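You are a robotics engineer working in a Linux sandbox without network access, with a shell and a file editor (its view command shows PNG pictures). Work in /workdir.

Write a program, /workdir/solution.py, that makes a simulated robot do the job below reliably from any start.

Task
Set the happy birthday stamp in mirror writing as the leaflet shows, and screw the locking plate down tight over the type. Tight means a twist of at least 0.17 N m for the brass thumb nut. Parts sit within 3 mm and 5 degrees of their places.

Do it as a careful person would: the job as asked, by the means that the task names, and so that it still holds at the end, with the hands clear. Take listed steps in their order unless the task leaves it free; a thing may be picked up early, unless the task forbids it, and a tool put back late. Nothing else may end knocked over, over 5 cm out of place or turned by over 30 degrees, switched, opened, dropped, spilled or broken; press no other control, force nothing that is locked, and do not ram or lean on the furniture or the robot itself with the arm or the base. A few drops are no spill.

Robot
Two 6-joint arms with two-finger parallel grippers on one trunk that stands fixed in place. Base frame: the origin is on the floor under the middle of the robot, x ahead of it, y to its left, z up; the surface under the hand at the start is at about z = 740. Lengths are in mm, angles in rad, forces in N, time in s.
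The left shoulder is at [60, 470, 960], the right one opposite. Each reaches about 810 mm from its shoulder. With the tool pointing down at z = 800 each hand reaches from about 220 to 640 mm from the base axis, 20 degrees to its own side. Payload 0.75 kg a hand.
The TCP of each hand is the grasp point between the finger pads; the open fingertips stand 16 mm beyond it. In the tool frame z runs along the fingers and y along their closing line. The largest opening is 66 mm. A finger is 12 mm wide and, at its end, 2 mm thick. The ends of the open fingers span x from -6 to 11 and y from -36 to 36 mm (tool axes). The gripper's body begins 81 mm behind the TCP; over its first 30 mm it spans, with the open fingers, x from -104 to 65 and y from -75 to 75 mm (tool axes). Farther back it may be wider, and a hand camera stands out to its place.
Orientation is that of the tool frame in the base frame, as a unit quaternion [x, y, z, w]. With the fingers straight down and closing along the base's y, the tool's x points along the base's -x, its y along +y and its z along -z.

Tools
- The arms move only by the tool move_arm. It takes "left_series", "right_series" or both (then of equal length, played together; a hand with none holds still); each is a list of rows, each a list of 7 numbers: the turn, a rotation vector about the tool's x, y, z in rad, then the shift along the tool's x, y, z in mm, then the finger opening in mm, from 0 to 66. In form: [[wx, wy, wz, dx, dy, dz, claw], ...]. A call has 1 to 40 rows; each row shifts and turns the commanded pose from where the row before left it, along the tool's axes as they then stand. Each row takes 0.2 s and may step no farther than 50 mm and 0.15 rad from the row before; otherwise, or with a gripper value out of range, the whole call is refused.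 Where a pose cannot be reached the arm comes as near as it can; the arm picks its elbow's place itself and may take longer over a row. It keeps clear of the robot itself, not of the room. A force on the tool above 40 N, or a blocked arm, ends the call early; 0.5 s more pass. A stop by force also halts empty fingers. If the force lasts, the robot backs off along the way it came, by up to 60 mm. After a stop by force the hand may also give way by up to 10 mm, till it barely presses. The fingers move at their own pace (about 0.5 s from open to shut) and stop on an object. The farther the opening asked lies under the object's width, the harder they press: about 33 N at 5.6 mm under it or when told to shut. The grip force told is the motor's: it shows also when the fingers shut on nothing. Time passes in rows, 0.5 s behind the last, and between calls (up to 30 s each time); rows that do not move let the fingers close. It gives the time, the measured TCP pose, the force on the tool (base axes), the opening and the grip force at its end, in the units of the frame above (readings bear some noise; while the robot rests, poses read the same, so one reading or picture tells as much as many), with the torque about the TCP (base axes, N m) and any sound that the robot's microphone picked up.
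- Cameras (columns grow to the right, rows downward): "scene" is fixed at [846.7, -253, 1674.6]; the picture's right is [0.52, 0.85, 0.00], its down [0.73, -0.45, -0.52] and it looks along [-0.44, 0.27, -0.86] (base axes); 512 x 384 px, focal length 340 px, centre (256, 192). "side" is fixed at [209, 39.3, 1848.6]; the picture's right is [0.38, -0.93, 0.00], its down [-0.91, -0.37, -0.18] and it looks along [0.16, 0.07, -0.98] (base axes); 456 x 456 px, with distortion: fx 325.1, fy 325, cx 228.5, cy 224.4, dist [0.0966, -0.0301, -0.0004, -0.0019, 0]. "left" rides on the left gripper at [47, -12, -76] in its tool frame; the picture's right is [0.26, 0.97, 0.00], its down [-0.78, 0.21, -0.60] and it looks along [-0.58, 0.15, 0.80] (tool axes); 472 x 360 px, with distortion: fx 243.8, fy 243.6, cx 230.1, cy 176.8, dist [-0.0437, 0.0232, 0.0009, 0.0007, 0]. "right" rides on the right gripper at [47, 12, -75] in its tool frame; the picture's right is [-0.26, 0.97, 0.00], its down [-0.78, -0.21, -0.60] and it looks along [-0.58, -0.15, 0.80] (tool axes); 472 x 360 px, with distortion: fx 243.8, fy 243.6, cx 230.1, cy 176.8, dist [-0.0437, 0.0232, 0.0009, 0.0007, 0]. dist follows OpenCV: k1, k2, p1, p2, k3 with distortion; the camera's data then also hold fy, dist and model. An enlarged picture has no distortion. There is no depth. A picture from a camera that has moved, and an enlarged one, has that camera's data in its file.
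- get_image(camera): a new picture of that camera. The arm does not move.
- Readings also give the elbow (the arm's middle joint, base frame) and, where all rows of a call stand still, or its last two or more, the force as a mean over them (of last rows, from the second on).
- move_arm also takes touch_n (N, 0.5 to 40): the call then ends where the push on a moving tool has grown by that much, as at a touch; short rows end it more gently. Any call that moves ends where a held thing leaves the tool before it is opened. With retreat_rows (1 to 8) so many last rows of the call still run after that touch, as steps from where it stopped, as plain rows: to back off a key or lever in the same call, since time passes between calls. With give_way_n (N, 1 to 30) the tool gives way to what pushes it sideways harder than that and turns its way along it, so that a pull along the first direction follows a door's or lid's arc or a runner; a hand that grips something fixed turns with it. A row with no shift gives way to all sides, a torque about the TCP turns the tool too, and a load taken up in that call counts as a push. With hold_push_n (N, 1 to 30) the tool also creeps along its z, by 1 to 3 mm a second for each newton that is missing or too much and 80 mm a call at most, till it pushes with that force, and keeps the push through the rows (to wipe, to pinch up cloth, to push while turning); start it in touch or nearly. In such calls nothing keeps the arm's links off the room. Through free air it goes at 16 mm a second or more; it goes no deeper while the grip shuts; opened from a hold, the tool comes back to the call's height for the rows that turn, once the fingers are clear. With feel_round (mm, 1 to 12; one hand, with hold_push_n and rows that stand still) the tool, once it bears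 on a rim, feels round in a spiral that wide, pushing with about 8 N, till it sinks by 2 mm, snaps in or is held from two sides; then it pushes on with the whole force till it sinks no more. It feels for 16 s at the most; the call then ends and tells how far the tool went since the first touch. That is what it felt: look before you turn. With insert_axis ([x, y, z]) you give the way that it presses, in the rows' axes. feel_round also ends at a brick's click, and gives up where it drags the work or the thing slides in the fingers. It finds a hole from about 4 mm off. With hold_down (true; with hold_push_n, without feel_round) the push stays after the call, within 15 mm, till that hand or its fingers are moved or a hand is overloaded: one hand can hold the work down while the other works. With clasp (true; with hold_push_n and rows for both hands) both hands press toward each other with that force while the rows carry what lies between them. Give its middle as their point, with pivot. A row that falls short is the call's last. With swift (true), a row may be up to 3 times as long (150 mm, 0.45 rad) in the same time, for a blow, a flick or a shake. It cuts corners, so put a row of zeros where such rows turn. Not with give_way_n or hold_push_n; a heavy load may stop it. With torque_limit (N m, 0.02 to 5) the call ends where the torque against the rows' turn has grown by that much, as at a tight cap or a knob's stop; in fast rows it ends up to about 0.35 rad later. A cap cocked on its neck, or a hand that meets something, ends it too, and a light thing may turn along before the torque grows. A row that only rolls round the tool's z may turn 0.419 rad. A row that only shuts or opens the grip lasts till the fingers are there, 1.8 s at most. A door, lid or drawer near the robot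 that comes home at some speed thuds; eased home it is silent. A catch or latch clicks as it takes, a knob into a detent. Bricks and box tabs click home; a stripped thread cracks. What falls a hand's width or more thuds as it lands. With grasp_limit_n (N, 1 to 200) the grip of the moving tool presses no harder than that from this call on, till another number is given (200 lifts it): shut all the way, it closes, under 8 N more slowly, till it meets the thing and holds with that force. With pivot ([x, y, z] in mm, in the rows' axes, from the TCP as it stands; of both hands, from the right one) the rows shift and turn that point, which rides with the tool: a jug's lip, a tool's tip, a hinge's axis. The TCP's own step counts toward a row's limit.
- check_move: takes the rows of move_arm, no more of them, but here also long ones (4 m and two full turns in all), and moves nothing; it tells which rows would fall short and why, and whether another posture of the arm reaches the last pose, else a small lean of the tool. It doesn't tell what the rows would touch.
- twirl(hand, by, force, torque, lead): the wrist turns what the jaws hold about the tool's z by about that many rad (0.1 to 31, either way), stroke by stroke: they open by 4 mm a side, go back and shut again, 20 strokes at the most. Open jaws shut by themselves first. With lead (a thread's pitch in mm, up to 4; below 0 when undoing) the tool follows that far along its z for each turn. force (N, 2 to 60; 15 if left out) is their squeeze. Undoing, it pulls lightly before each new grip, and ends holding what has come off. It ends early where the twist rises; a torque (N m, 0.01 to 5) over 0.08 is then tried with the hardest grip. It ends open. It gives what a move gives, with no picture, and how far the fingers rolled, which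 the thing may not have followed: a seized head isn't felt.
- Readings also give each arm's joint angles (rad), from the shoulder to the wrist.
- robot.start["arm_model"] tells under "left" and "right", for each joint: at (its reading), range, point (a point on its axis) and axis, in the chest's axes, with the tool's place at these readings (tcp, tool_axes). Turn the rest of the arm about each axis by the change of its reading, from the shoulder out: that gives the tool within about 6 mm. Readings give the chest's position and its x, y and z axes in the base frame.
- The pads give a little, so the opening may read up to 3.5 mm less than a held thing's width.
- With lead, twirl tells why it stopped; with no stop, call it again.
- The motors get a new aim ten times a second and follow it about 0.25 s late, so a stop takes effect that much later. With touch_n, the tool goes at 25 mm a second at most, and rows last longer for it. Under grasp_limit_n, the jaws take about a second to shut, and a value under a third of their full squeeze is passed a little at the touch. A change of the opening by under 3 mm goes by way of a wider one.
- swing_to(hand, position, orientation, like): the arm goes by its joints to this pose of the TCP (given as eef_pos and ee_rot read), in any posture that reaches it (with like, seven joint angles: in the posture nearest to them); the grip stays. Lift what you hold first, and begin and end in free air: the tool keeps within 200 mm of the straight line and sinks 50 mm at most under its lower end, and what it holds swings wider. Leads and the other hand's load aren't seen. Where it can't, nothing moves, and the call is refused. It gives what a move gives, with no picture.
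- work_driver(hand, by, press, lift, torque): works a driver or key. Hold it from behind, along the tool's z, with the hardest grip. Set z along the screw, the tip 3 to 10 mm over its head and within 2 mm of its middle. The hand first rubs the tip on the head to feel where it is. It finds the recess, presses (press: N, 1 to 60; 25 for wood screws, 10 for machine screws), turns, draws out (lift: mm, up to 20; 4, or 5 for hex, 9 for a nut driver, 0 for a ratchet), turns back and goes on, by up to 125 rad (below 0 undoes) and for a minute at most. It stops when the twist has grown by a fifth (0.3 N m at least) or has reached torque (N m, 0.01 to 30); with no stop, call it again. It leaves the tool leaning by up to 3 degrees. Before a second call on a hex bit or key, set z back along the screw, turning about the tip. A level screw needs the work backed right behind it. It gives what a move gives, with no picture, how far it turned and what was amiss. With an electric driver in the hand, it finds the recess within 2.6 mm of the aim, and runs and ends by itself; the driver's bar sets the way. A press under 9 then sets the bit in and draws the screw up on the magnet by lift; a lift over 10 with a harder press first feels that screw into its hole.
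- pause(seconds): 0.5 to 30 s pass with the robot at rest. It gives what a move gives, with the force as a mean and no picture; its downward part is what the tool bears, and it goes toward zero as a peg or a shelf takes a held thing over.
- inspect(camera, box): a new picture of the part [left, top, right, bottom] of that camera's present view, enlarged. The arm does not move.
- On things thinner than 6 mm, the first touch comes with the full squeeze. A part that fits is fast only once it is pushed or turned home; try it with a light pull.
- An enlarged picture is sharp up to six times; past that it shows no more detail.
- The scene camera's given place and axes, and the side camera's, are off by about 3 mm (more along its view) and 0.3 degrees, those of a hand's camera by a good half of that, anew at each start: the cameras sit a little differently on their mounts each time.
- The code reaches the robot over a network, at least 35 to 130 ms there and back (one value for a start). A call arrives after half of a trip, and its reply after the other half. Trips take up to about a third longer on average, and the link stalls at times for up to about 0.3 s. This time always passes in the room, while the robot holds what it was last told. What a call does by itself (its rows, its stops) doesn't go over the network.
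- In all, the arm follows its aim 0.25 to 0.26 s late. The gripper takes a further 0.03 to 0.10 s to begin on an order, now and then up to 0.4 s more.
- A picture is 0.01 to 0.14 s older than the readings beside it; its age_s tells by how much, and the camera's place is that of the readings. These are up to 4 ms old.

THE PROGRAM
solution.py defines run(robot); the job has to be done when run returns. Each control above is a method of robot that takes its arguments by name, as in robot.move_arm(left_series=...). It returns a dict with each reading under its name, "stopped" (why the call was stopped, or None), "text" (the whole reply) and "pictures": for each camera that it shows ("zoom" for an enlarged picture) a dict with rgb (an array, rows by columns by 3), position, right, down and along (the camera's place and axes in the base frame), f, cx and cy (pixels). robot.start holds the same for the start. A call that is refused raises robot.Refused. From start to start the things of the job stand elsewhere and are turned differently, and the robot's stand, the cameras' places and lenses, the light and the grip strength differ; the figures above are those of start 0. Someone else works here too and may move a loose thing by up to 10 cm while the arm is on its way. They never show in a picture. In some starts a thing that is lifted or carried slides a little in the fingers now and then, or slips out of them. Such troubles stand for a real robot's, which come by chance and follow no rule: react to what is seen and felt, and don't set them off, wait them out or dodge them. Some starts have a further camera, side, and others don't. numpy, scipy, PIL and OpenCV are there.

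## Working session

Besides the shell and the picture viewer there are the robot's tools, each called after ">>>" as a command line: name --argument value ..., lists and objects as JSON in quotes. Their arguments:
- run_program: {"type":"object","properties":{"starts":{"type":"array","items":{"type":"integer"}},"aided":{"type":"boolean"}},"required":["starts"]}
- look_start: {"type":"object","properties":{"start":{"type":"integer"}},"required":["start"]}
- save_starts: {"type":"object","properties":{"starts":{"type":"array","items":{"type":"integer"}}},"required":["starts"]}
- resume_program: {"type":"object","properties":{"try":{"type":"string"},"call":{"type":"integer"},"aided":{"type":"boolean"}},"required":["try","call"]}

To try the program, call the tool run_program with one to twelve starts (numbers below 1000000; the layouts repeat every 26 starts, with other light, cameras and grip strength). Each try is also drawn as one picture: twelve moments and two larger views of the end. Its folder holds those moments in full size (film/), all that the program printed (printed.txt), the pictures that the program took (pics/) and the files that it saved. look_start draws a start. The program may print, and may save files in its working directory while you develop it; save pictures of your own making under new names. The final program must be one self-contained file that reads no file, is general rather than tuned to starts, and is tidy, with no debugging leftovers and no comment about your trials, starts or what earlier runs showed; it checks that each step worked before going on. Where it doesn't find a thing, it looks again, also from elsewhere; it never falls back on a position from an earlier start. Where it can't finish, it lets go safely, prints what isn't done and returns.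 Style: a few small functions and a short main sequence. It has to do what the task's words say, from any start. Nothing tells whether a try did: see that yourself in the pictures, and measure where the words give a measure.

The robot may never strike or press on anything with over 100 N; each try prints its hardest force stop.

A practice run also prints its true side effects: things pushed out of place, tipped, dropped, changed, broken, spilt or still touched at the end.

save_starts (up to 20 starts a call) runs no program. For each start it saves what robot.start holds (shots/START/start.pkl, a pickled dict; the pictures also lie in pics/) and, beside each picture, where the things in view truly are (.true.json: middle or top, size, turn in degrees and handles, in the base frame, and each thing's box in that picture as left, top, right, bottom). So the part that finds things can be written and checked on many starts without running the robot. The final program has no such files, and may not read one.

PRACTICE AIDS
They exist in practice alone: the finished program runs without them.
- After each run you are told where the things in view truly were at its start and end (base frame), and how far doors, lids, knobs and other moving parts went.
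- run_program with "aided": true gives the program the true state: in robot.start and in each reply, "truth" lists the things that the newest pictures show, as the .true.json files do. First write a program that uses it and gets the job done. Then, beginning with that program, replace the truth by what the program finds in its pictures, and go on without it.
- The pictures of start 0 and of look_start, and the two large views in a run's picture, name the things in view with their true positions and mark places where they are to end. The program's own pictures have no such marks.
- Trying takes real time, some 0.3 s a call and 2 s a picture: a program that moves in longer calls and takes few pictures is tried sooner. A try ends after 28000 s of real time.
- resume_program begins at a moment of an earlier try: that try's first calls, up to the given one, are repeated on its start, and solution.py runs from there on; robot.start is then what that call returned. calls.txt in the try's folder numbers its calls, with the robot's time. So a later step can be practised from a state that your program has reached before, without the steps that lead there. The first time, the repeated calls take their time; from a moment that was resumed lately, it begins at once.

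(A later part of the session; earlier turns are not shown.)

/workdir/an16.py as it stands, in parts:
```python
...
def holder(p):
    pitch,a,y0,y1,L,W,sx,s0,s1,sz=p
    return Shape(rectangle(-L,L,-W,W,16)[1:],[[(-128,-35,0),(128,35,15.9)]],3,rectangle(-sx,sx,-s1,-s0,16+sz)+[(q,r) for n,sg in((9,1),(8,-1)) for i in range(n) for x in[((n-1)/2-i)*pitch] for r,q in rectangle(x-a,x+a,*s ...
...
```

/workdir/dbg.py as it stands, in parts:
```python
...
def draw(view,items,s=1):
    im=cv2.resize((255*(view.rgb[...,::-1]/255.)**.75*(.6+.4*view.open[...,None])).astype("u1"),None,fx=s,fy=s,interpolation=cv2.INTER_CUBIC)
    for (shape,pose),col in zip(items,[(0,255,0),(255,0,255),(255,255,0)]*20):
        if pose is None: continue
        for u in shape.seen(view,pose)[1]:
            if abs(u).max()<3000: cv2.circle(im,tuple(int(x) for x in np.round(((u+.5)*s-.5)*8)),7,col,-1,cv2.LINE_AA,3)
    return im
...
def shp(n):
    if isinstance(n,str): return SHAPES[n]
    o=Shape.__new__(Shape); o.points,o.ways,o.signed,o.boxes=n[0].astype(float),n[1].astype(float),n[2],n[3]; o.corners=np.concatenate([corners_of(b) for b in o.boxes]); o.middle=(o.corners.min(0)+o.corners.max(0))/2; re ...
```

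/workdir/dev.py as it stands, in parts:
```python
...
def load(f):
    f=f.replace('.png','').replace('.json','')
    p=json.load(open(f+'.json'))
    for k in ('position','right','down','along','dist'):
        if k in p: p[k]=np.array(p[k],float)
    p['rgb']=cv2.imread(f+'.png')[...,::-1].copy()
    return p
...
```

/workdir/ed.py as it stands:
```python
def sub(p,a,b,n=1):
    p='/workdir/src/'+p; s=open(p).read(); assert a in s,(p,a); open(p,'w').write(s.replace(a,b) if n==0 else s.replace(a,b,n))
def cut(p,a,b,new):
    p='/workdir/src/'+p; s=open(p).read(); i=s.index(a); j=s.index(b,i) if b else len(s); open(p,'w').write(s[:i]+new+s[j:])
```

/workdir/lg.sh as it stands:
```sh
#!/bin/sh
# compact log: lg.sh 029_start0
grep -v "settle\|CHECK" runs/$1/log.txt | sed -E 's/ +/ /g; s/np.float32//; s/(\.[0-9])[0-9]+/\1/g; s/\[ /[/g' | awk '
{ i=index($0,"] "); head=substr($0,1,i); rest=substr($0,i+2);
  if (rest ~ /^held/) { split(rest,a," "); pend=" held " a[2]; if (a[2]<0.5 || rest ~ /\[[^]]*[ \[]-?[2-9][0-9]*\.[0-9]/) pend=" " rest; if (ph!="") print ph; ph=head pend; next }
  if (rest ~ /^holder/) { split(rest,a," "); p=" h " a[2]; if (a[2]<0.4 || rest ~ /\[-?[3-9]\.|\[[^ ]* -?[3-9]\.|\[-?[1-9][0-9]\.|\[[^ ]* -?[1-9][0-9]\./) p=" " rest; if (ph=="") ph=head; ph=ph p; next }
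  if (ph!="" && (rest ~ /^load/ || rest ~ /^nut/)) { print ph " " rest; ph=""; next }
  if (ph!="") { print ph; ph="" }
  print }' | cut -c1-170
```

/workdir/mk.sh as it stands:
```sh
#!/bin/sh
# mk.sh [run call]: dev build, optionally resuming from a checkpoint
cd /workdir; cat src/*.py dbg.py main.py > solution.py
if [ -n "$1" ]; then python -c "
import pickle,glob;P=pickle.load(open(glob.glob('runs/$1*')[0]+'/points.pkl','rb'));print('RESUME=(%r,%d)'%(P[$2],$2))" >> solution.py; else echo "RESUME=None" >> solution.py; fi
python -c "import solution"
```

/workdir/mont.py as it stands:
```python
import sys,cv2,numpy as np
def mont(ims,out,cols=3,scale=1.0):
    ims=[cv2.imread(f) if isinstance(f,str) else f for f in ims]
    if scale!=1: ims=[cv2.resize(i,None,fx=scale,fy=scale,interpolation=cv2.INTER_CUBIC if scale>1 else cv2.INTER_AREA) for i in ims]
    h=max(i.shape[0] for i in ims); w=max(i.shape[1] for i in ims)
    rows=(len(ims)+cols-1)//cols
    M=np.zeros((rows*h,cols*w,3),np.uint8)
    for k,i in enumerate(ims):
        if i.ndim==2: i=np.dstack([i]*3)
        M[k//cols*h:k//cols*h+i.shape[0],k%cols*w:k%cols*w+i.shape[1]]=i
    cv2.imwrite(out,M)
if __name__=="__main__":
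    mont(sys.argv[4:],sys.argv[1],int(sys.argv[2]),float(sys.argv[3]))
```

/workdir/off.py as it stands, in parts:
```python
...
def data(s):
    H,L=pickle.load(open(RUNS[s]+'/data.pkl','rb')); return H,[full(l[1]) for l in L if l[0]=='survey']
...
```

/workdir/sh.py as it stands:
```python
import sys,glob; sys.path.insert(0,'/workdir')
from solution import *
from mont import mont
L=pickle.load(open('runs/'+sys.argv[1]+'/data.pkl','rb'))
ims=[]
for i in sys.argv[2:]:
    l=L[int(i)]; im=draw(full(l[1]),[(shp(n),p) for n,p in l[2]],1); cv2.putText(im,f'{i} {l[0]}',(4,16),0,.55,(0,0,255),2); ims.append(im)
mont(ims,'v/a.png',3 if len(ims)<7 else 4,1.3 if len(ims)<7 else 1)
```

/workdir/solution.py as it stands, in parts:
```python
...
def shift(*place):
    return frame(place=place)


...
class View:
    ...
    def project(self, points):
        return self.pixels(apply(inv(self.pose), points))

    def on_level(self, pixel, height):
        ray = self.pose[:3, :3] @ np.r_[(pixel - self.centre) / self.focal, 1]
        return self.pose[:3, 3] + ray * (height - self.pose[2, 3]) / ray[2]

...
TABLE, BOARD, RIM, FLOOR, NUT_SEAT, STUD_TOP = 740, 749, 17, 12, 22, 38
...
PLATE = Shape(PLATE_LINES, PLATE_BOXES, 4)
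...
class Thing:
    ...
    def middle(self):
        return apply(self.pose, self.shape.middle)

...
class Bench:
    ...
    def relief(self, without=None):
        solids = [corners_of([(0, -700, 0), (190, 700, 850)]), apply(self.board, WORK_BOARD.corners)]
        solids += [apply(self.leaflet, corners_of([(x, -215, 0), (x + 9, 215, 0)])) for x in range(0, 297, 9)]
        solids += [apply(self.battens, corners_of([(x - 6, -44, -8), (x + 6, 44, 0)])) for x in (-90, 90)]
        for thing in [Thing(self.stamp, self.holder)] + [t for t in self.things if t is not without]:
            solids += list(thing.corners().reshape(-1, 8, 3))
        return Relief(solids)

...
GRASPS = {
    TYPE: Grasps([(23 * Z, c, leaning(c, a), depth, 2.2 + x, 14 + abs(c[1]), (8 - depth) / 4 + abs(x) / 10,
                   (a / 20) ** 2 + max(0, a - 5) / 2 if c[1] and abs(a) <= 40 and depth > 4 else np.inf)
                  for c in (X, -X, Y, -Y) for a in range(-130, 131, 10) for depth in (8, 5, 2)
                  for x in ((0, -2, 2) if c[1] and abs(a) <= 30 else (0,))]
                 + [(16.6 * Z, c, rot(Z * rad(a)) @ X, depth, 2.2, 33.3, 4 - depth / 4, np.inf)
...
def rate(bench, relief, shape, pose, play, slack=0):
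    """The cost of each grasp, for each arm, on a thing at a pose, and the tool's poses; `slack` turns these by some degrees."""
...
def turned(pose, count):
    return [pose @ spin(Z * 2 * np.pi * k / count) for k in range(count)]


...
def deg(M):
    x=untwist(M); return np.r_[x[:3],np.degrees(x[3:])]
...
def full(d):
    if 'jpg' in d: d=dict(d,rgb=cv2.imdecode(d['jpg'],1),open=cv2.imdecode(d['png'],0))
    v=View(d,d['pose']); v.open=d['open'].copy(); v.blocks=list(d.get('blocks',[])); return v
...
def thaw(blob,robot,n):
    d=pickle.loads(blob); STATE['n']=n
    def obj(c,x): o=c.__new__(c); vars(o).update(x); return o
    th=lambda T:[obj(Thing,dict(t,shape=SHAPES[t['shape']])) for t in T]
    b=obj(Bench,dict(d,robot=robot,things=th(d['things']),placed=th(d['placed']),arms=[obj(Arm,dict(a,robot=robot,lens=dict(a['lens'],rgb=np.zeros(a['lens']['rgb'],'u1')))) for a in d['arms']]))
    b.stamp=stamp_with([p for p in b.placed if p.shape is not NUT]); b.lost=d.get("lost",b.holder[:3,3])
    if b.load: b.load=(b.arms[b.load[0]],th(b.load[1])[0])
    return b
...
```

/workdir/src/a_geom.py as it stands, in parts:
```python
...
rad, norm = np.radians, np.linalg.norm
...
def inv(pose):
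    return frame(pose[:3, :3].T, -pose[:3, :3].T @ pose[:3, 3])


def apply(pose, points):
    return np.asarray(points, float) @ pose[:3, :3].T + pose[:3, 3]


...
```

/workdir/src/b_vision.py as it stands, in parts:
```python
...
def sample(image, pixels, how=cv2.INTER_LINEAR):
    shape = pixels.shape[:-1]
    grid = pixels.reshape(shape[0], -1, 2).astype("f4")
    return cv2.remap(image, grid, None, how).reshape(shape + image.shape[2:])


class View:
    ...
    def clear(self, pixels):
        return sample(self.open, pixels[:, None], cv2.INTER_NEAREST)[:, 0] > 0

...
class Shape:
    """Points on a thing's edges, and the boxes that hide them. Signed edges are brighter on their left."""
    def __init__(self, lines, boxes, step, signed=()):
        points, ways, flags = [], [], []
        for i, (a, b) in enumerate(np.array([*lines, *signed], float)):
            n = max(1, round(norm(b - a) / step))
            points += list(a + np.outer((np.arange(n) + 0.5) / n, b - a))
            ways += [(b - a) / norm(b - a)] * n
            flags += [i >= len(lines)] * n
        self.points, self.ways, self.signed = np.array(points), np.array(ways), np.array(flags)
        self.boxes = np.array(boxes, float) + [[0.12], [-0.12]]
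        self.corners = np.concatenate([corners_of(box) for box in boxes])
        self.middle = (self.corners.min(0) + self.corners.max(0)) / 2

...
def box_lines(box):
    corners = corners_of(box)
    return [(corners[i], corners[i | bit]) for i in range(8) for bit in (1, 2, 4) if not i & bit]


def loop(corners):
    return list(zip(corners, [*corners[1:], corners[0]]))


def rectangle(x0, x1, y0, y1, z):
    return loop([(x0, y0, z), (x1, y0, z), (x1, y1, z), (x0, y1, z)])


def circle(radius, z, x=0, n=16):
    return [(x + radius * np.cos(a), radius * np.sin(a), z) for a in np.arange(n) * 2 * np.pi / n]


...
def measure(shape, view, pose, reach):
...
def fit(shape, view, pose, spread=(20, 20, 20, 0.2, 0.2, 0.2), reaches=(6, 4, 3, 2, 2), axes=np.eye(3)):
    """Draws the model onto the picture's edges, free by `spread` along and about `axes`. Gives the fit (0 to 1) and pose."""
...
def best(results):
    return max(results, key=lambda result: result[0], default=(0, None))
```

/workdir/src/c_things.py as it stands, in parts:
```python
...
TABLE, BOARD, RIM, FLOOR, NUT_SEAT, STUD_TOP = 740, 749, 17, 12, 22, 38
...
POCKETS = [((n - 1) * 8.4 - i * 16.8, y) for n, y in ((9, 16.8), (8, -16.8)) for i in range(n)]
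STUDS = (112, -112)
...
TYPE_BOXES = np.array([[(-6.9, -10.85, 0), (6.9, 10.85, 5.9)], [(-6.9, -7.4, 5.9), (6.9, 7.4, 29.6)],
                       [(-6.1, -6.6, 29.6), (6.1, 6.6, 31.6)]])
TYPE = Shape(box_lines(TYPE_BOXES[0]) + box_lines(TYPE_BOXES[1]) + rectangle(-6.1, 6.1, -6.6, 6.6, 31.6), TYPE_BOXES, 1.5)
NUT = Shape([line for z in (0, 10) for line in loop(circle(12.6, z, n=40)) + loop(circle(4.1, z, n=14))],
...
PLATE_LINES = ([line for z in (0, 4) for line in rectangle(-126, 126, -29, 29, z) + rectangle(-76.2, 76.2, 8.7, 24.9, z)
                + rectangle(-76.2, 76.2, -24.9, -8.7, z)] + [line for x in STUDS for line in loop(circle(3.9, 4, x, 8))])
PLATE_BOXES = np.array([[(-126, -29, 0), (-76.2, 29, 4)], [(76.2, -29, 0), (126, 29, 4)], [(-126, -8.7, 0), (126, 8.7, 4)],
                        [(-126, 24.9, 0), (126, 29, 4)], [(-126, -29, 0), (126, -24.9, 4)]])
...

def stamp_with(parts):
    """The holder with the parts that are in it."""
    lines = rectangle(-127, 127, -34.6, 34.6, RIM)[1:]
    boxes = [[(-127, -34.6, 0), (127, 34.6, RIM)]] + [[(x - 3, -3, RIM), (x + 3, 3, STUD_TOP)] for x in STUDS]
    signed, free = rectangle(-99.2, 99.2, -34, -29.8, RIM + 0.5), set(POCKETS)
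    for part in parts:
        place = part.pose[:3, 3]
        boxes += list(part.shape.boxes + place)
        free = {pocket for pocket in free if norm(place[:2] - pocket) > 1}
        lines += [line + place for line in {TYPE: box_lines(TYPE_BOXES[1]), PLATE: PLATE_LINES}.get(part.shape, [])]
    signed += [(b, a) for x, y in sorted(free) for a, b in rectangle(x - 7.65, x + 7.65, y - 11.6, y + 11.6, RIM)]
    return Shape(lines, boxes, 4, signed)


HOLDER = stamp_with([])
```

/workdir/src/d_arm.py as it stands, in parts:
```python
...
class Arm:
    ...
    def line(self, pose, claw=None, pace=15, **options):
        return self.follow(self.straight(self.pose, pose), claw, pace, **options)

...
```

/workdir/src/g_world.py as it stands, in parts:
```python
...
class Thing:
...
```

View /workdir/v/a.png

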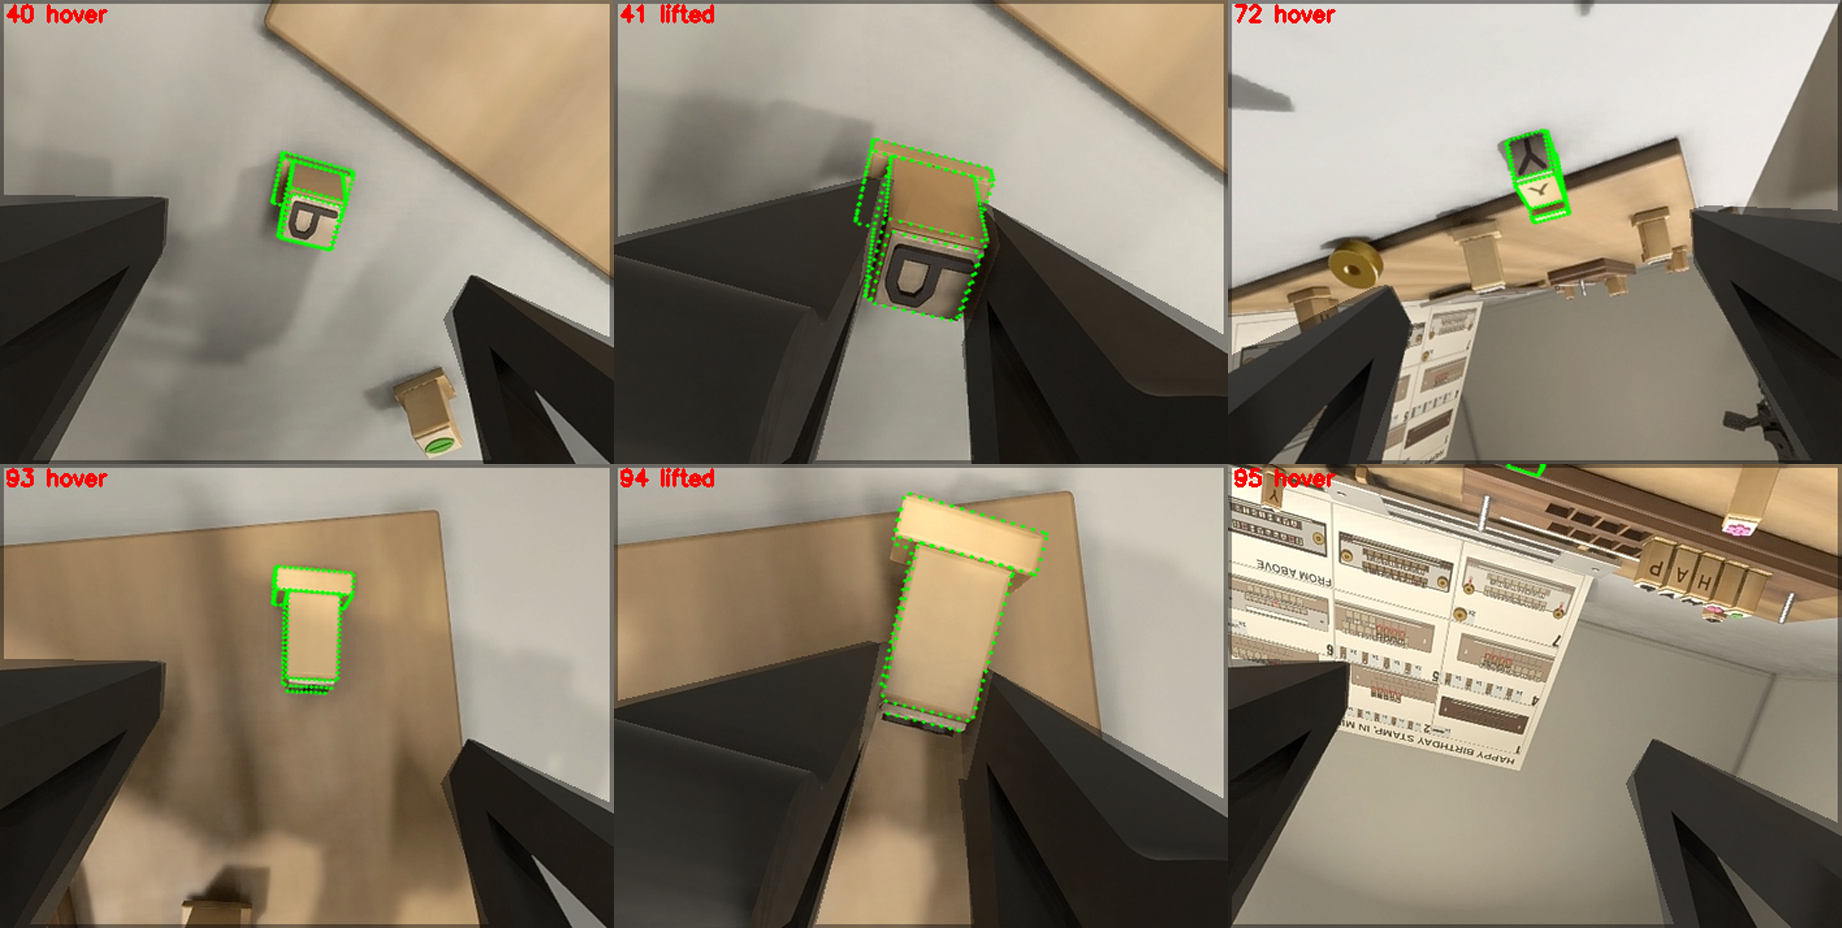

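```bash
cd /workdir && python - <<'E'
from solution import *
L=pickle.load(open('runs/029_start15/data.pkl','rb'))
for i in range(96,len(L)):
    v=full(L[i][1]); p=v.project(np.array([388,2,757.]))
    if (p>10).all() and (p<v.size-10).all(): print(i,L[i][0],p.round(),v.open[int(p[1]),int(p[0])])
E
python sh.py 029_start15 97 96 
```

```text
113 observe [421. 277.] 0
116 observe [119. 276.] 1
```

```bash
cd /workdir && python sh.py 029_start15 96 113 116 117 121 122; python - <<'E'
from solution import *
L=pickle.load(open('runs/029_start15/data.pkl','rb'))
for i in range(96,len(L)):
    v=full(L[i][1]); print(i,v.on_level(v.size/2,760).round().astype(int)[:2].tolist(),end='; ')
E
```

```text
96 [-2541, -457]; 97 [677, -217]; 98 [677, -217]; 99 [681, -223]; 100 [702, -262]; 101 [580, -261]; 102 [702, -96]; 103 [582, -95]; 104 [701, -427]; 105 [460, -261]; 106 [580, -427]; 107 [460, -96]; 108 [707, 61]; 109 [586, 62]; 110 [459, -427]; 111 [342, -261]; 112 [464, 63]; 113 [340, -96]; 114 [340, -426]; 115 [707, 227]; 116 [341, 64]; 117 [582, 228]; 118 [461, 228]; 119 [344, 229]; 120 [710, 393]; 121 [582, 393]; 122 [463, 394]; 123 [345, 394]; 
```

View /workdir/v/a.png

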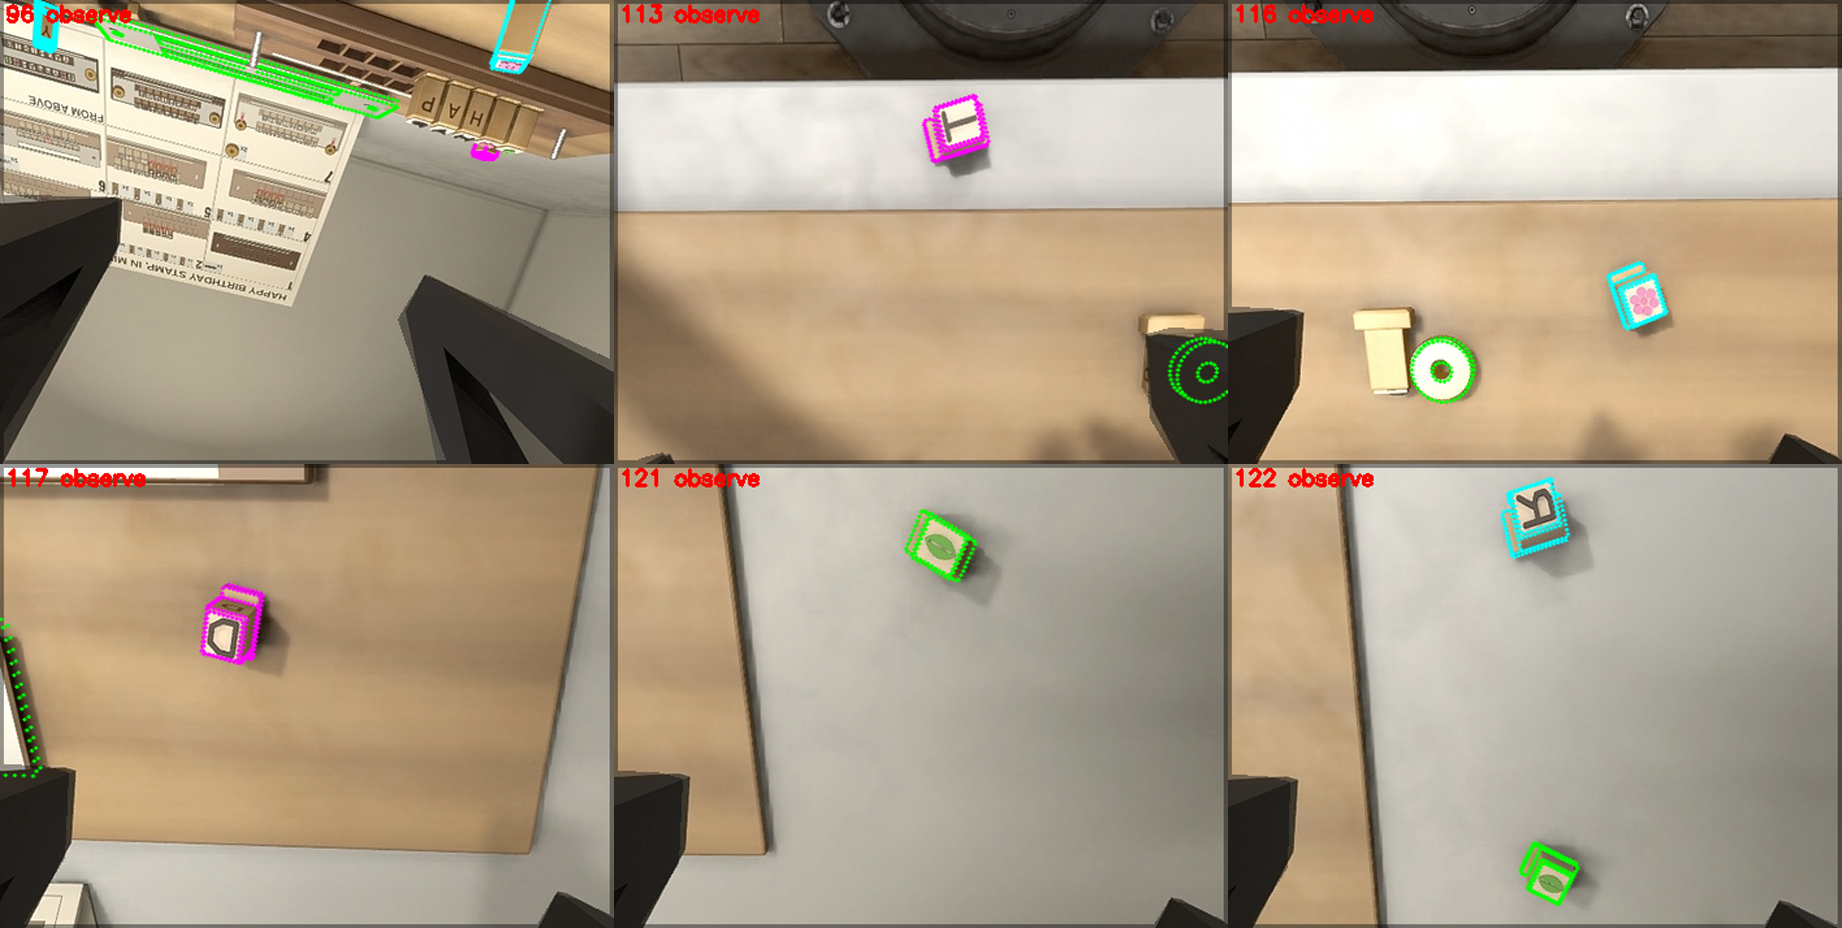

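```bash
cd /workdir && cat > ck.py <<'E'
from solution import *
import glob
class R:
    class Refused(Exception): pass
def load(run,n=-1):
    P=pickle.load(open(f'runs/{run}/points.pkl','rb')); k=sorted(P)[n] if n<0 else n
    return thaw(P[k],R(),k)
def log(run): return pickle.load(open(f'runs/{run}/data.pkl','rb'))
E
python - <<'E'
from ck import *
b=load('029_start1'); print(deg(b.holder),deg(b.battens),[(t.name,t.middle().round()) for t in b.things],[a.offset*1e3 for a in b.arms])
th=[t for t in b.things if t.shape is PLATE][0]; rel=b.relief(th); G=GRASPS[PLATE]
goals=[b.holder@g for g in turned(shift(0,0,FLOOR+9),2)]
def show(name,c):
    for a in range(2):
        k=np.argsort(c[a])[:3]; print(name,a,[(round(float(c[a,i]),1),int(G.poses[i,0,3]),round(float(np.degrees(np.arccos(-G.poses[i,2,2]))))) for i in k if np.isfinite(c[a,i])])
here=rate(b,rel,PLATE,th.pose,10)[0]; show('here',here); show('here final',here+G.final)
for g in goals: show('goal',rate(b,rel,PLATE,g,5.5)[0]+G.final)
for x in (-12,-24,-36,-48):
    p=b.battens@shift(0,x,0)if abs(b.battens[0,1])>.5 else None
    for s in (1,-1):
        p=b.battens@shift(0,s*x,0); 
        if p[0,3]<b.battens[0,3]: show(f'slid {x}',rate(b,rel,PLATE,p,8)[0]+G.final)
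E
```

```text
[530.45  44.25 747.44   0.     0.   -87.6 ] [645.7   35.76 757.     0.     0.    89.78] [('plate', array([646.,  36., 759.])), ('nut', array([ 462., -281.,  742.])), ('nut', array([576., 357., 743.]))] [array([  6.99,  -0.05,   5.86,  -1.03, -50.08, -53.39]), array([ -6.85,   4.95,  -0.9 ,   3.16, -16.33,  20.8 ])]
here 0 []
here 1 []
here final 0 []
here final 1 []
goal 0 [(10.9, 42, 45), (11.1, 39, 45), (11.4, 41, 50)]
goal 1 [(2.5, -8, 30), (2.5, -7, 25), (2.6, -5, 30)]
goal 0 [(10.9, -42, 45), (11.1, -39, 45), (11.4, -41, 50)]
goal 1 [(2.5, 8, 30), (2.5, 7, 25), (2.6, 5, 30)]
slid -12 0 []
slid -12 1 []
slid -24 0 []
slid -24 1 []
slid -36 0 []
slid -36 1 []
slid -48 0 []
slid -48 1 []
```

```bash
cd /workdir
python - <<'E'
from ck import *
S=5
def ortho(v,H,z):
    xs,ys=np.meshgrid(np.arange(-135*S,135*S)/S,-np.arange(-42*S,42*S)/S)
    px=v.project(apply(H,np.dstack([xs,ys,np.full(xs.shape,z)])))
    g=np.sqrt((v.gx**2+v.gy**2).sum(2)); g=g/(g+.03)
    return sample(g.astype('f4'),px),sample(v.open,px,cv2.INTER_NEAREST)
out=[]
for z,cond in ((17,lambda l,n:l[0]=='cal' and l[3]>.55),(38,lambda l,n:l[0]=='cal' and l[3]>.55),(22,lambda l,n:l[0]=='nut' or l[0]=='sight' and l[2][0][0]=='NUT')):
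    A=W=0
    for run in ('029_start0','029_start1','029_start15','029_start19'):
        for l in log(run):
            if cond(l,run):
                v=full(l[1]); H=l[2][-1][1]; a,w=ortho(v,H,z); A=A+a*w; W=W+w*1.
    out.append((A/(W+.5)*330).clip(0,255).astype('u1'))
im=cv2.cvtColor(np.vstack(out),8)
for x in range(-130,131,10): cv2.putText(im,str(x),(int((x+135)*S)-8,10),0,.3,(0,255,255)); cv2.line(im,((x+135)*S,12),((x+135)*S,20),(0,255,255))
for y in range(-40,41,10): cv2.putText(im,str(y),(0,int((42-y)*S)+3),0,.3,(0,255,255))
cv2.imwrite('v/a.png',im)
E
```

```text
(no output)
```

View /workdir/v/a.png

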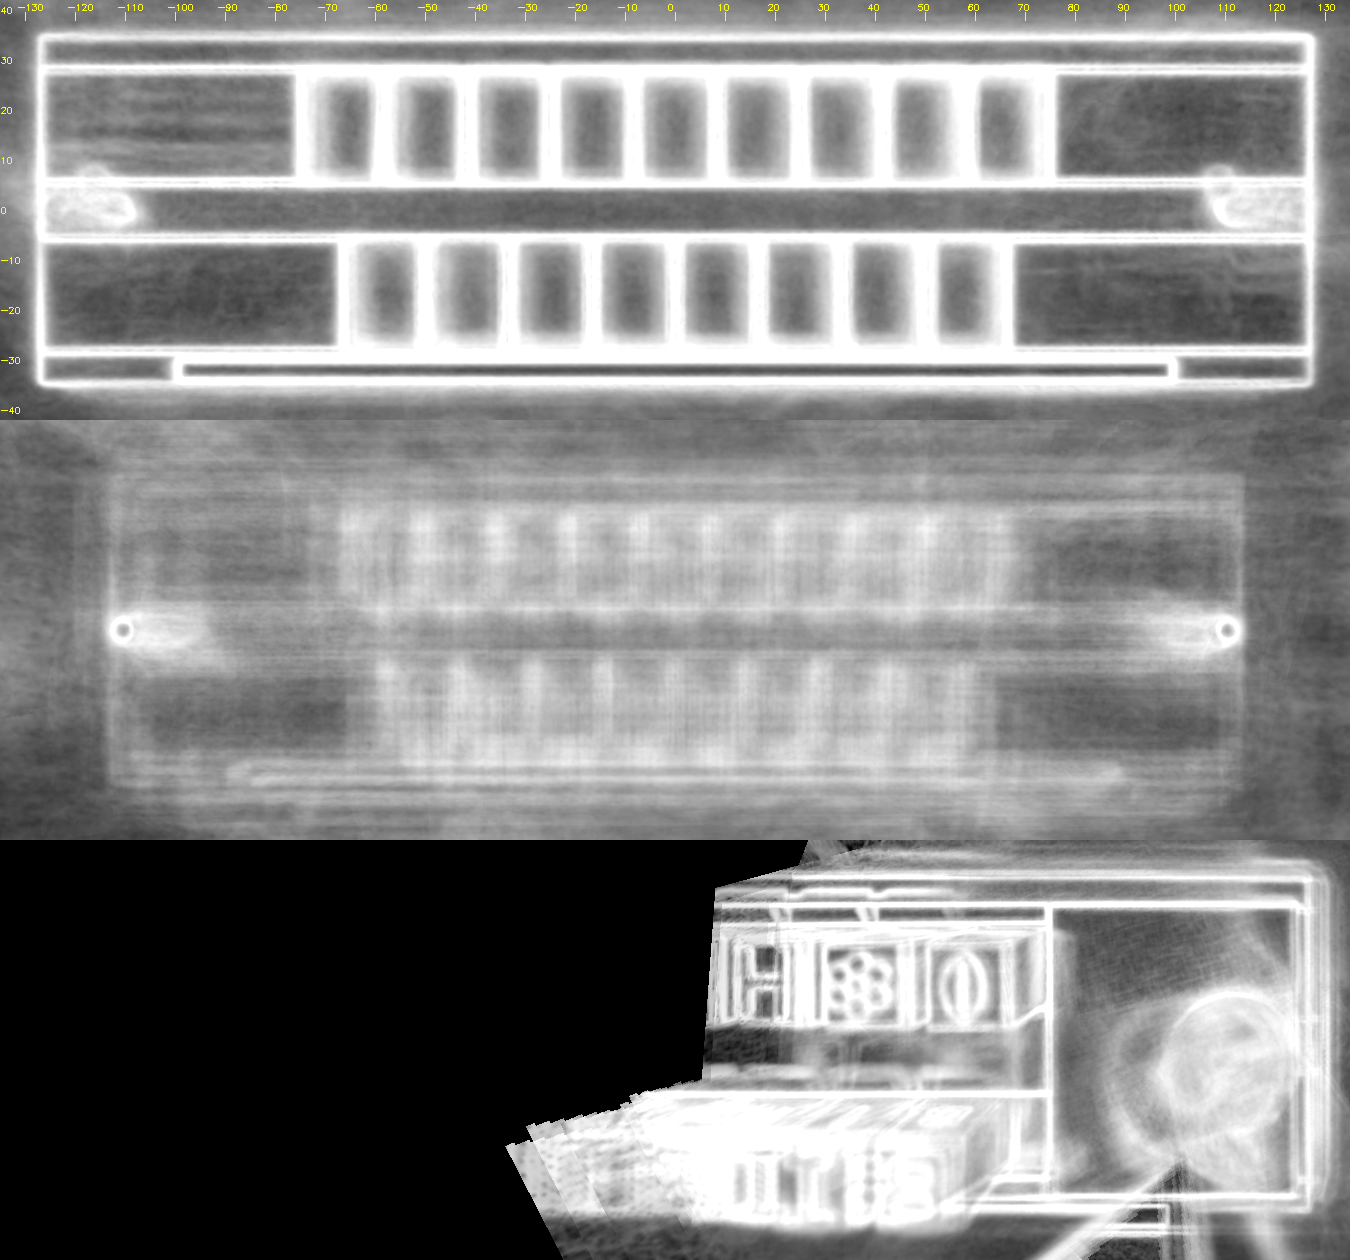

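```bash
cd /workdir && python - <<'E'
from ck import *
runs=('029_start0','029_start1','029_start15','029_start19')
cal=[];near=[]
for run in runs:
    for l in log(run):
        if l[0]=='cal' and l[3]>.55: cal.append((full(l[1]),l[2][-1][1]))
        elif l[0]=='sight' and l[2][0][0]=='TYPE' and len(near)<400 and run!='029_start0':
            v=full(l[1]); H=l[2][-1][1]
            for s in (1,-1):
                p=v.project(apply(H,(112*s,0,38)))
                if (p>25).all() and (p<v.size-25).all() and v.clear(p[None])[0]: near.append((v,H))
print(len(cal),len(near))
a=np.arange(24)*np.pi/12
def ring(views,x,z,r,s):
    tot=[]
    for v,H in views:
        P=apply(H,np.c_[s*x+r*np.cos(a),r*np.sin(a),np.full(24,z)]); p=v.project(P); c=p.mean(0)
        if not ((c>12).all() and (c<v.size-12).all() and v.clear(c[None])[0]): continue
        n=(p-c)/norm(p-c,axis=1)[:,None]
        g=sample(v.gx[...,0].copy(),p[:,None])[:,0]*n[:,0]+sample(v.gy[...,0].copy(),p[:,None])[:,0]*n[:,1]
        tot.append((-g/(abs(g)+.03)).mean())
    return np.mean(tot) if tot else 0,len(tot)
for name,V in (('cal',cal),('near',near),('all',cal+near)):
  for s in (1,-1):
    res=sorted(((ring(V,x,z,r,s),x,z,r) for x in np.arange(110,113.1,.5) for z in np.arange(34,40.1,1) for r in (2,2.4,2.8)),reverse=True)[:3]
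    print(name,s,[(round(float(q[0][0]),2),q[0][1],float(q[1]),float(q[2]),q[3]) for q in res])
ims=[]
for v,H in near[::max(1,len(near)//8)][:8]:
    for s in (1,-1):
        p=v.project(apply(H,(112*s,0,30))).astype(int)
        if (p>25).all() and (p<v.size-25).all():
            im=np.pad(v.rgb,((60,60),(60,60),(0,0)))[p[1]+15:p[1]+105,p[0]+15:p[0]+105,::-1]; ims.append(cv2.resize(im,(200,200),interpolation=cv2.INTER_CUBIC))
cv2.imwrite('v/a.png',np.hstack(ims[:7]))
E
```

```text
48 15
cal 1 [(0.47, 21, 110.0, 39.0, 2), (0.44, 21, 112.0, 35.0, 2), (0.44, 21, 112.5, 35.0, 2)]
cal -1 [(0.38, 23, 111.0, 34.0, 2.8), (0.38, 23, 110.5, 34.0, 2.4), (0.36, 23, 110.0, 34.0, 2.4)]
near 1 [(0.46, 4, 112.0, 34.0, 2), (0.45, 4, 111.5, 34.0, 2), (0.37, 4, 111.0, 34.0, 2)]
near -1 [(0.74, 11, 112.0, 34.0, 2), (0.74, 11, 111.0, 34.0, 2), (0.73, 11, 111.5, 34.0, 2)]
all 1 [(0.43, 25, 112.5, 34.0, 2), (0.41, 25, 113.0, 34.0, 2), (0.38, 25, 112.0, 35.0, 2)]
all -1 [(0.44, 34, 110.0, 34.0, 2), (0.43, 34, 110.5, 34.0, 2), (0.42, 34, 110.5, 34.0, 2.4)]
```

View /workdir/v/a.png

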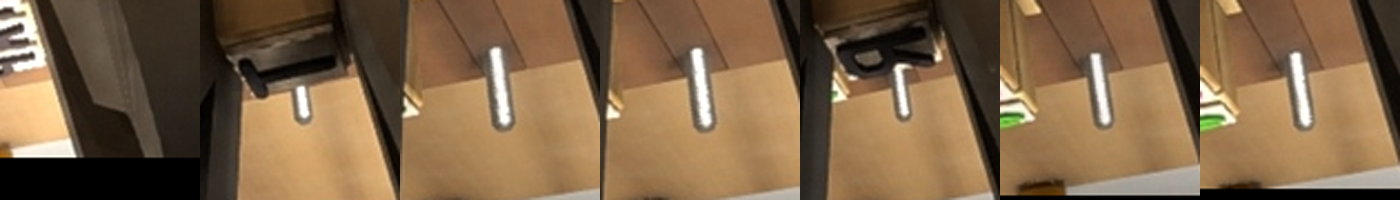

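```bash
cd /workdir && python - <<'E'
from ck import *
L=log('029_start0'); H0=L[76][2][-1][1]
for i in list(range(76,88))+list(range(91,96)):
    l=L[i]
    if l[0]=='sight': print(i,'holder',deg(inv(H0)@l[2][-1][1])[[0,1,2,5]],'load',deg(inv(H0@l[7])@l[2][0][1])[:3])
ims=[]
for i in (78,79,92,93):
    l=L[i]; v=full(l[1]); v.rgb=(255*(v.rgb/255.)**.7).astype('u1'); ims.append(draw(v,[(shp(n),p) for n,p in l[2][1:]],1.9)[:560,150:])
cv2.imwrite('v/a.png',np.vstack([np.hstack(ims[:2]),np.hstack(ims[2:])]))
E
```

```text
76 holder [0. 0. 0. 0.] load [-1.65  2.23 41.86]
77 holder [-3.24 -0.57 -1.92  0.08] load [-2.09  1.46  8.12]
78 holder [-1.94 -1.37 -0.91  0.83] load [-0.27  0.72  6.14]
79 holder [-1.3   0.54 -1.41  0.35] load [ 5.91 -1.27  1.75]
80 holder [-0.61  0.6  -1.8   0.04] load [-0.22 -1.6   7.88]
81 holder [-2.38  0.62 -3.8   0.41] load [ 4.03 -3.75  5.6 ]
82 holder [-3.35  1.23 -4.12  0.06] load [ 4.2  -4.13  5.82]
83 holder [-3.02  1.4  -2.64  0.24] load [ 6.36 -3.3   6.38]
84 holder [-1.72  1.44 -1.67  0.05] load [ 3.58 -0.96  6.86]
85 holder [-0.5   1.52 -1.87  0.69] load [ 3.3  -3.19  5.72]
86 holder [-0.14  1.22 -1.65  0.68] load [-1.59 -1.13  6.48]
87 holder [-0.14  1.22 -1.65  0.68] load [ 5.85 -6.06  5.82]
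91 holder [7.84 5.1  0.46 0.7 ] load [ 3.07  0.73 39.15]
92 holder [6.29 4.86 1.15 0.6 ] load [7.81 4.14 9.66]
93 holder [5.86 5.95 0.89 0.29] load [6.38 7.71 5.07]
94 holder [7.66 5.55 1.17 0.3 ] load [6.45 5.95 9.83]
95 holder [7.95 5.95 1.27 0.42] load [ 5.92 10.92  4.87]
```

View /workdir/v/a.png

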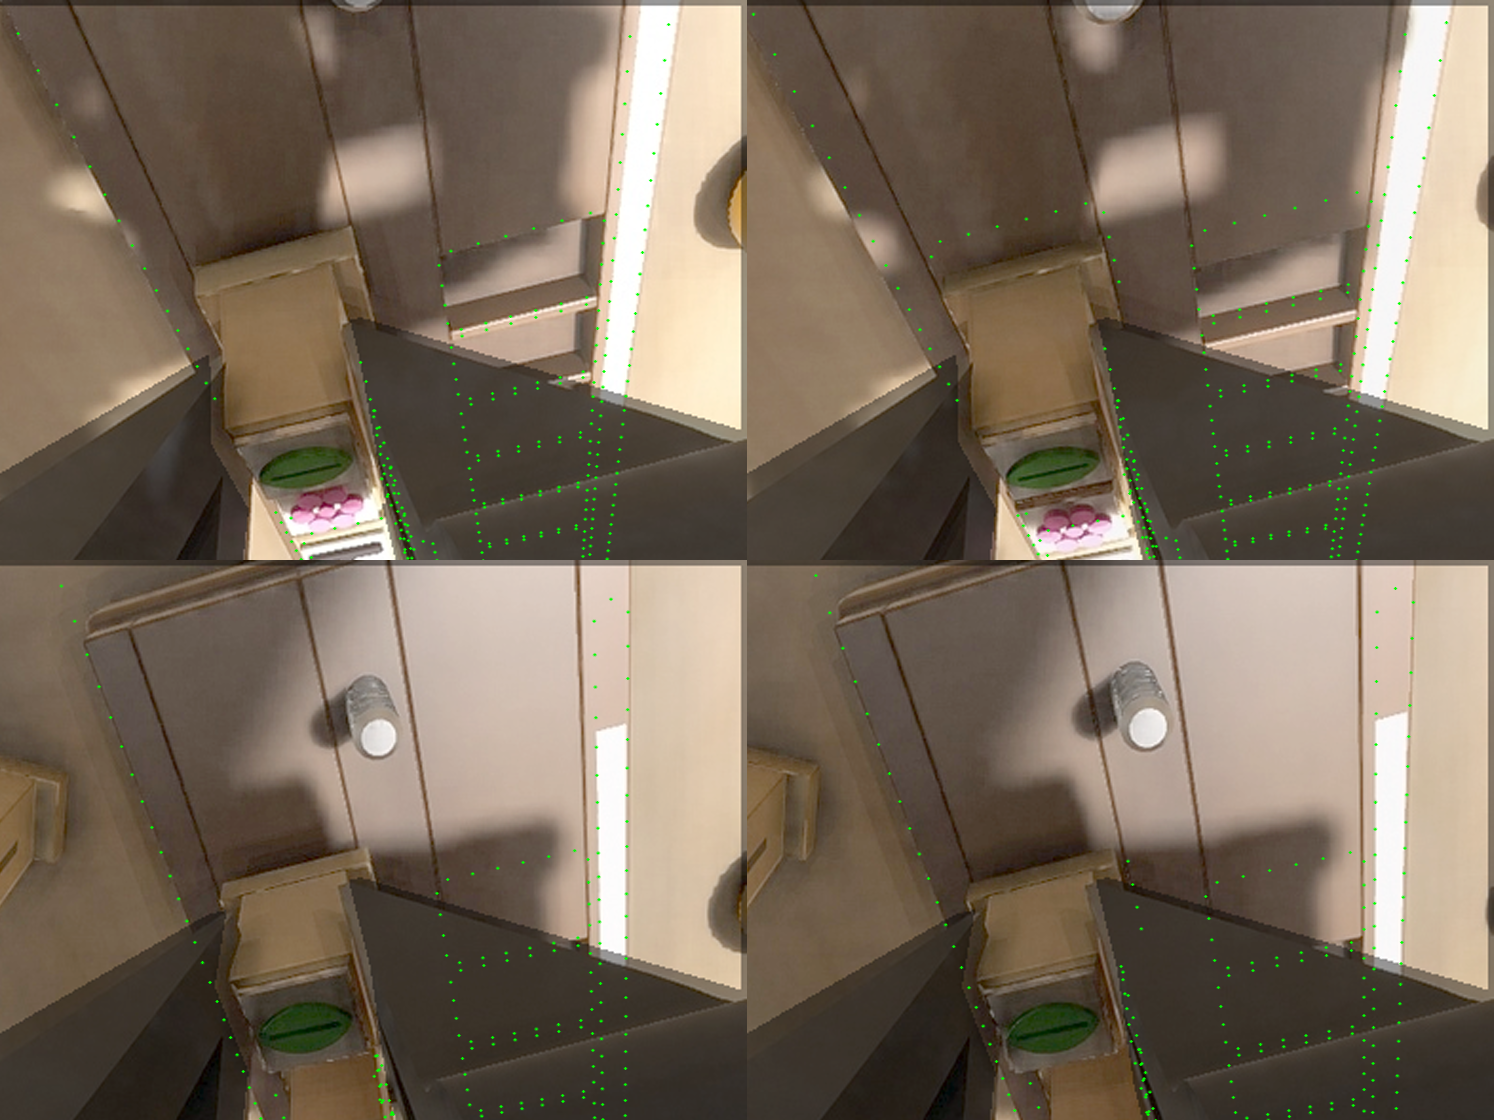

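```bash
cd /workdir && python - <<'E'
from ed import *
sub('b_vision.py',"n = max(1, round(norm(b - a) / step))","n = max(1, round(norm((b - a) / step)))")
cut('c_things.py','def stamp_with(','HOLDER = ','''def stamp_with(parts):
    """The holder with the parts that are in it. The few edges across its length are marked more densely."""
    lines = rectangle(-127, 127, -34.6, 34.6, RIM)[1:] + [line for x in STUDS for line in loop(circle(2.2, STUD_TOP - 1, x, 10))]
    boxes = [[(-127, -34.6, 0), (127, 34.6, RIM)]] + [[(x - 2, -2, RIM), (x + 2, 2, STUD_TOP - 1)] for x in STUDS]
    stripe, free = rectangle(-99.2, 99.2, -34, -29.8, RIM + 0.5), set(POCKETS)
    for part in parts:
        place = part.pose[:3, 3]
        boxes += list(part.shape.boxes + place)
        free = {pocket for pocket in free if norm(place[:2] - pocket) > 1}
        lines += [line + place for line in (PLATE_LINES if part.shape is PLATE else TYPE_LINES)]
    signed = [(b, a) for y in (16.8, -16.8) for a, b in rectangle(-127, 127, y - 11.6, y + 11.6, RIM)[::2]]
    signed += [(b, a) for x, y in sorted(free) for a, b in rectangle(x - 7.65, x + 7.65, y - 11.6, y + 11.6, RIM)[1::2]]
    return Shape(lines, boxes, (7, 3, 6), signed + stripe + stripe[1::2] * 4)


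''')
sub('c_things.py','''TYPE = Shape(box_lines(TYPE_BOXES[0]) + box_lines(TYPE_BOXES[1]) + rectangle(-6.1, 6.1, -6.6, 6.6, 31.6), TYPE_BOXES, 1.5)''','''TYPE_LINES = box_lines(TYPE_BOXES[1]) + rectangle(-6.1, 6.1, -6.6, 6.6, 31.6)
TYPE = Shape(box_lines(TYPE_BOXES[0]) + TYPE_LINES, TYPE_BOXES, 1.5)''')
E
./mk.sh; cat > an28.py <<'E'
from ck import *
import sys,time
def cases(runs,tags=('sight','nut')):
    out=[]
    for run in runs:
        for i,l in enumerate(log(run)):
            if l[0] in tags:
                B=l[2][-1][0]; B=shp(B).boxes[3:]; parts=[]; k=0
                while k<len(B):
                    if B[k,1,0]-B[k,0,0]<20: parts.append(Thing(TYPE,shift(*B[k].mean(0)[:2],FLOOR))); k+=3
                    else: parts.append(Thing(PLATE,shift(0,0,18))); k+=5
                out.append((run,i,l,parts))
    return out
if __name__=='__main__':
    C=cases(['029_start1','029_start19','029_start15'])[::3]
    # hit rate of each kind of line at the fitted pose
    S={}
    for run,i,l,parts in C:
        v=full(l[1]); sh=stamp_with(parts); sc,H=fit(sh,v,l[2][-1][1],(1,1,1,.008,.008,.01),(3,2,2))
        _,g,q,k=measure(sh,v,H,2); hit=q*np.exp(-.5*(g/.8)**2)
        for p,w,s,h,gg in zip(sh.points[k],sh.ways[k],sh.signed[k],hit,g):
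            d='xyz'[np.argmax(abs(w))]
            key=(f'z{p[2]:.1f}' if d!='z' else 'vert',d,int(s),f'{p[1]:.1f}' if d=='x' and p[2]<23 else '')
            if abs(p[2]-37)<.1: key=('stud',)
            S.setdefault(key,[]).append(h)
    print('; '.join(f"{' '.join(map(str,k))} n{len(x)} {np.mean(x):.2f}" for k,x in sorted(S.items()) if len(x)>25))
E
python an28.py
```

```text
stud n158 0.30; vert z 0  n2143 0.54; z17.0 x 0 34.6 n591 0.74; z17.0 x 1 -28.4 n407 0.82; z17.0 x 1 -5.2 n532 0.58; z17.0 x 1 28.4 n213 0.68; z17.0 x 1 5.2 n627 0.63; z17.0 y 0  n544 0.65; z17.0 y 1  n2684 0.65; z17.5 x 1 -29.8 n415 0.83; z17.5 x 1 -34.0 n500 0.82; z17.5 y 1  n45 0.67; z17.9 x 0 -24.2 n37 0.52; z17.9 x 0 24.2 n67 0.40; z17.9 x 0 9.4 n263 0.53; z17.9 y 0  n408 0.39; z18.0 x 0 -24.9 n33 0.29; z18.0 x 0 24.9 n35 0.80; z18.0 x 0 29.0 n185 0.80; z18.0 y 0  n160 0.75; z22.0 x 0 -24.9 n32 0.15; z22.0 x 0 -29.0 n92 0.51; z22.0 x 0 -8.7 n175 0.71; z22.0 x 0 24.9 n78 0.43; z22.0 x 0 29.0 n183 0.76; z22.0 y 0  n426 0.32; z41.6 x 0  n798 0.63; z41.6 y 0  n1444 0.65; z43.6 x 0  n893 0.59; z43.6 y 0  n1861 0.66
```

```bash
cd /workdir && cat > an29.py <<'E'
from an28 import *
for run,i,l,parts in cases(['029_start19']):
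    if parts and parts[-1].shape is PLATE and i%4==0:
        v=full(l[1]); H=l[2][-1][1]; sh=stamp_with(parts[:-1]); bl=list(v.blocks)
        v.blocks=bl+[(H@shift(0,0,18),PLATE.boxes)]
        s1,H1=fit(sh,v,H,(3,3,3,.008,.008,.02))
        v.blocks=bl+[(H1,sh.boxes)]
        top=Shape(rectangle(-126,126,-29,29,4)+[((x,-29,4),(x,29,4)) for x in (-76.2,76.2)]+[((-76,y,4),(76,y,4)) for y in (-24.9,-8.7,8.7,24.9)],PLATE_BOXES,3)
        s2,P=best(fit(top,v,H1@shift(0,0,z),(3,3,3,.008,.008,.02)) for z in (17,19,21))
        if i<215: print(i,round(s1,2),round(s2,2),deg(inv(H1)@P)[[0,1,2,5]])
L=log('029_start19'); ims=[]
for i in (162,178,180):
    v=full(L[i][1]); ims.append(cv2.resize((255*(v.rgb[...,::-1]/255.)**.75).astype('u1'),None,fx=1.35,fy=1.35,interpolation=cv2.INTER_CUBIC))
cv2.imwrite('v/a.png',np.hstack(ims))
E
python an29.py
```

```text
168 0.37 0.73 [-0.44  0.7  18.65  0.14]
172 0.28 0.5 [-1.71 -0.56 15.99  0.09]
180 0.43 0.82 [ 0.94 -0.21 18.24 -0.07]
184 0.44 0.82 [ 0.97 -0.25 18.14 -0.01]
188 0.57 0.7 [ 0.13 -0.53 18.43  0.15]
196 0.61 0.77 [-0.93  0.19 19.58  0.02]
200 0.6 0.77 [-1.05  0.11 19.34  0.08]
204 0.6 0.78 [-0.99  0.2  19.61  0.01]
212 0.57 0.72 [-1.13  0.04 19.55 -0.08]
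```

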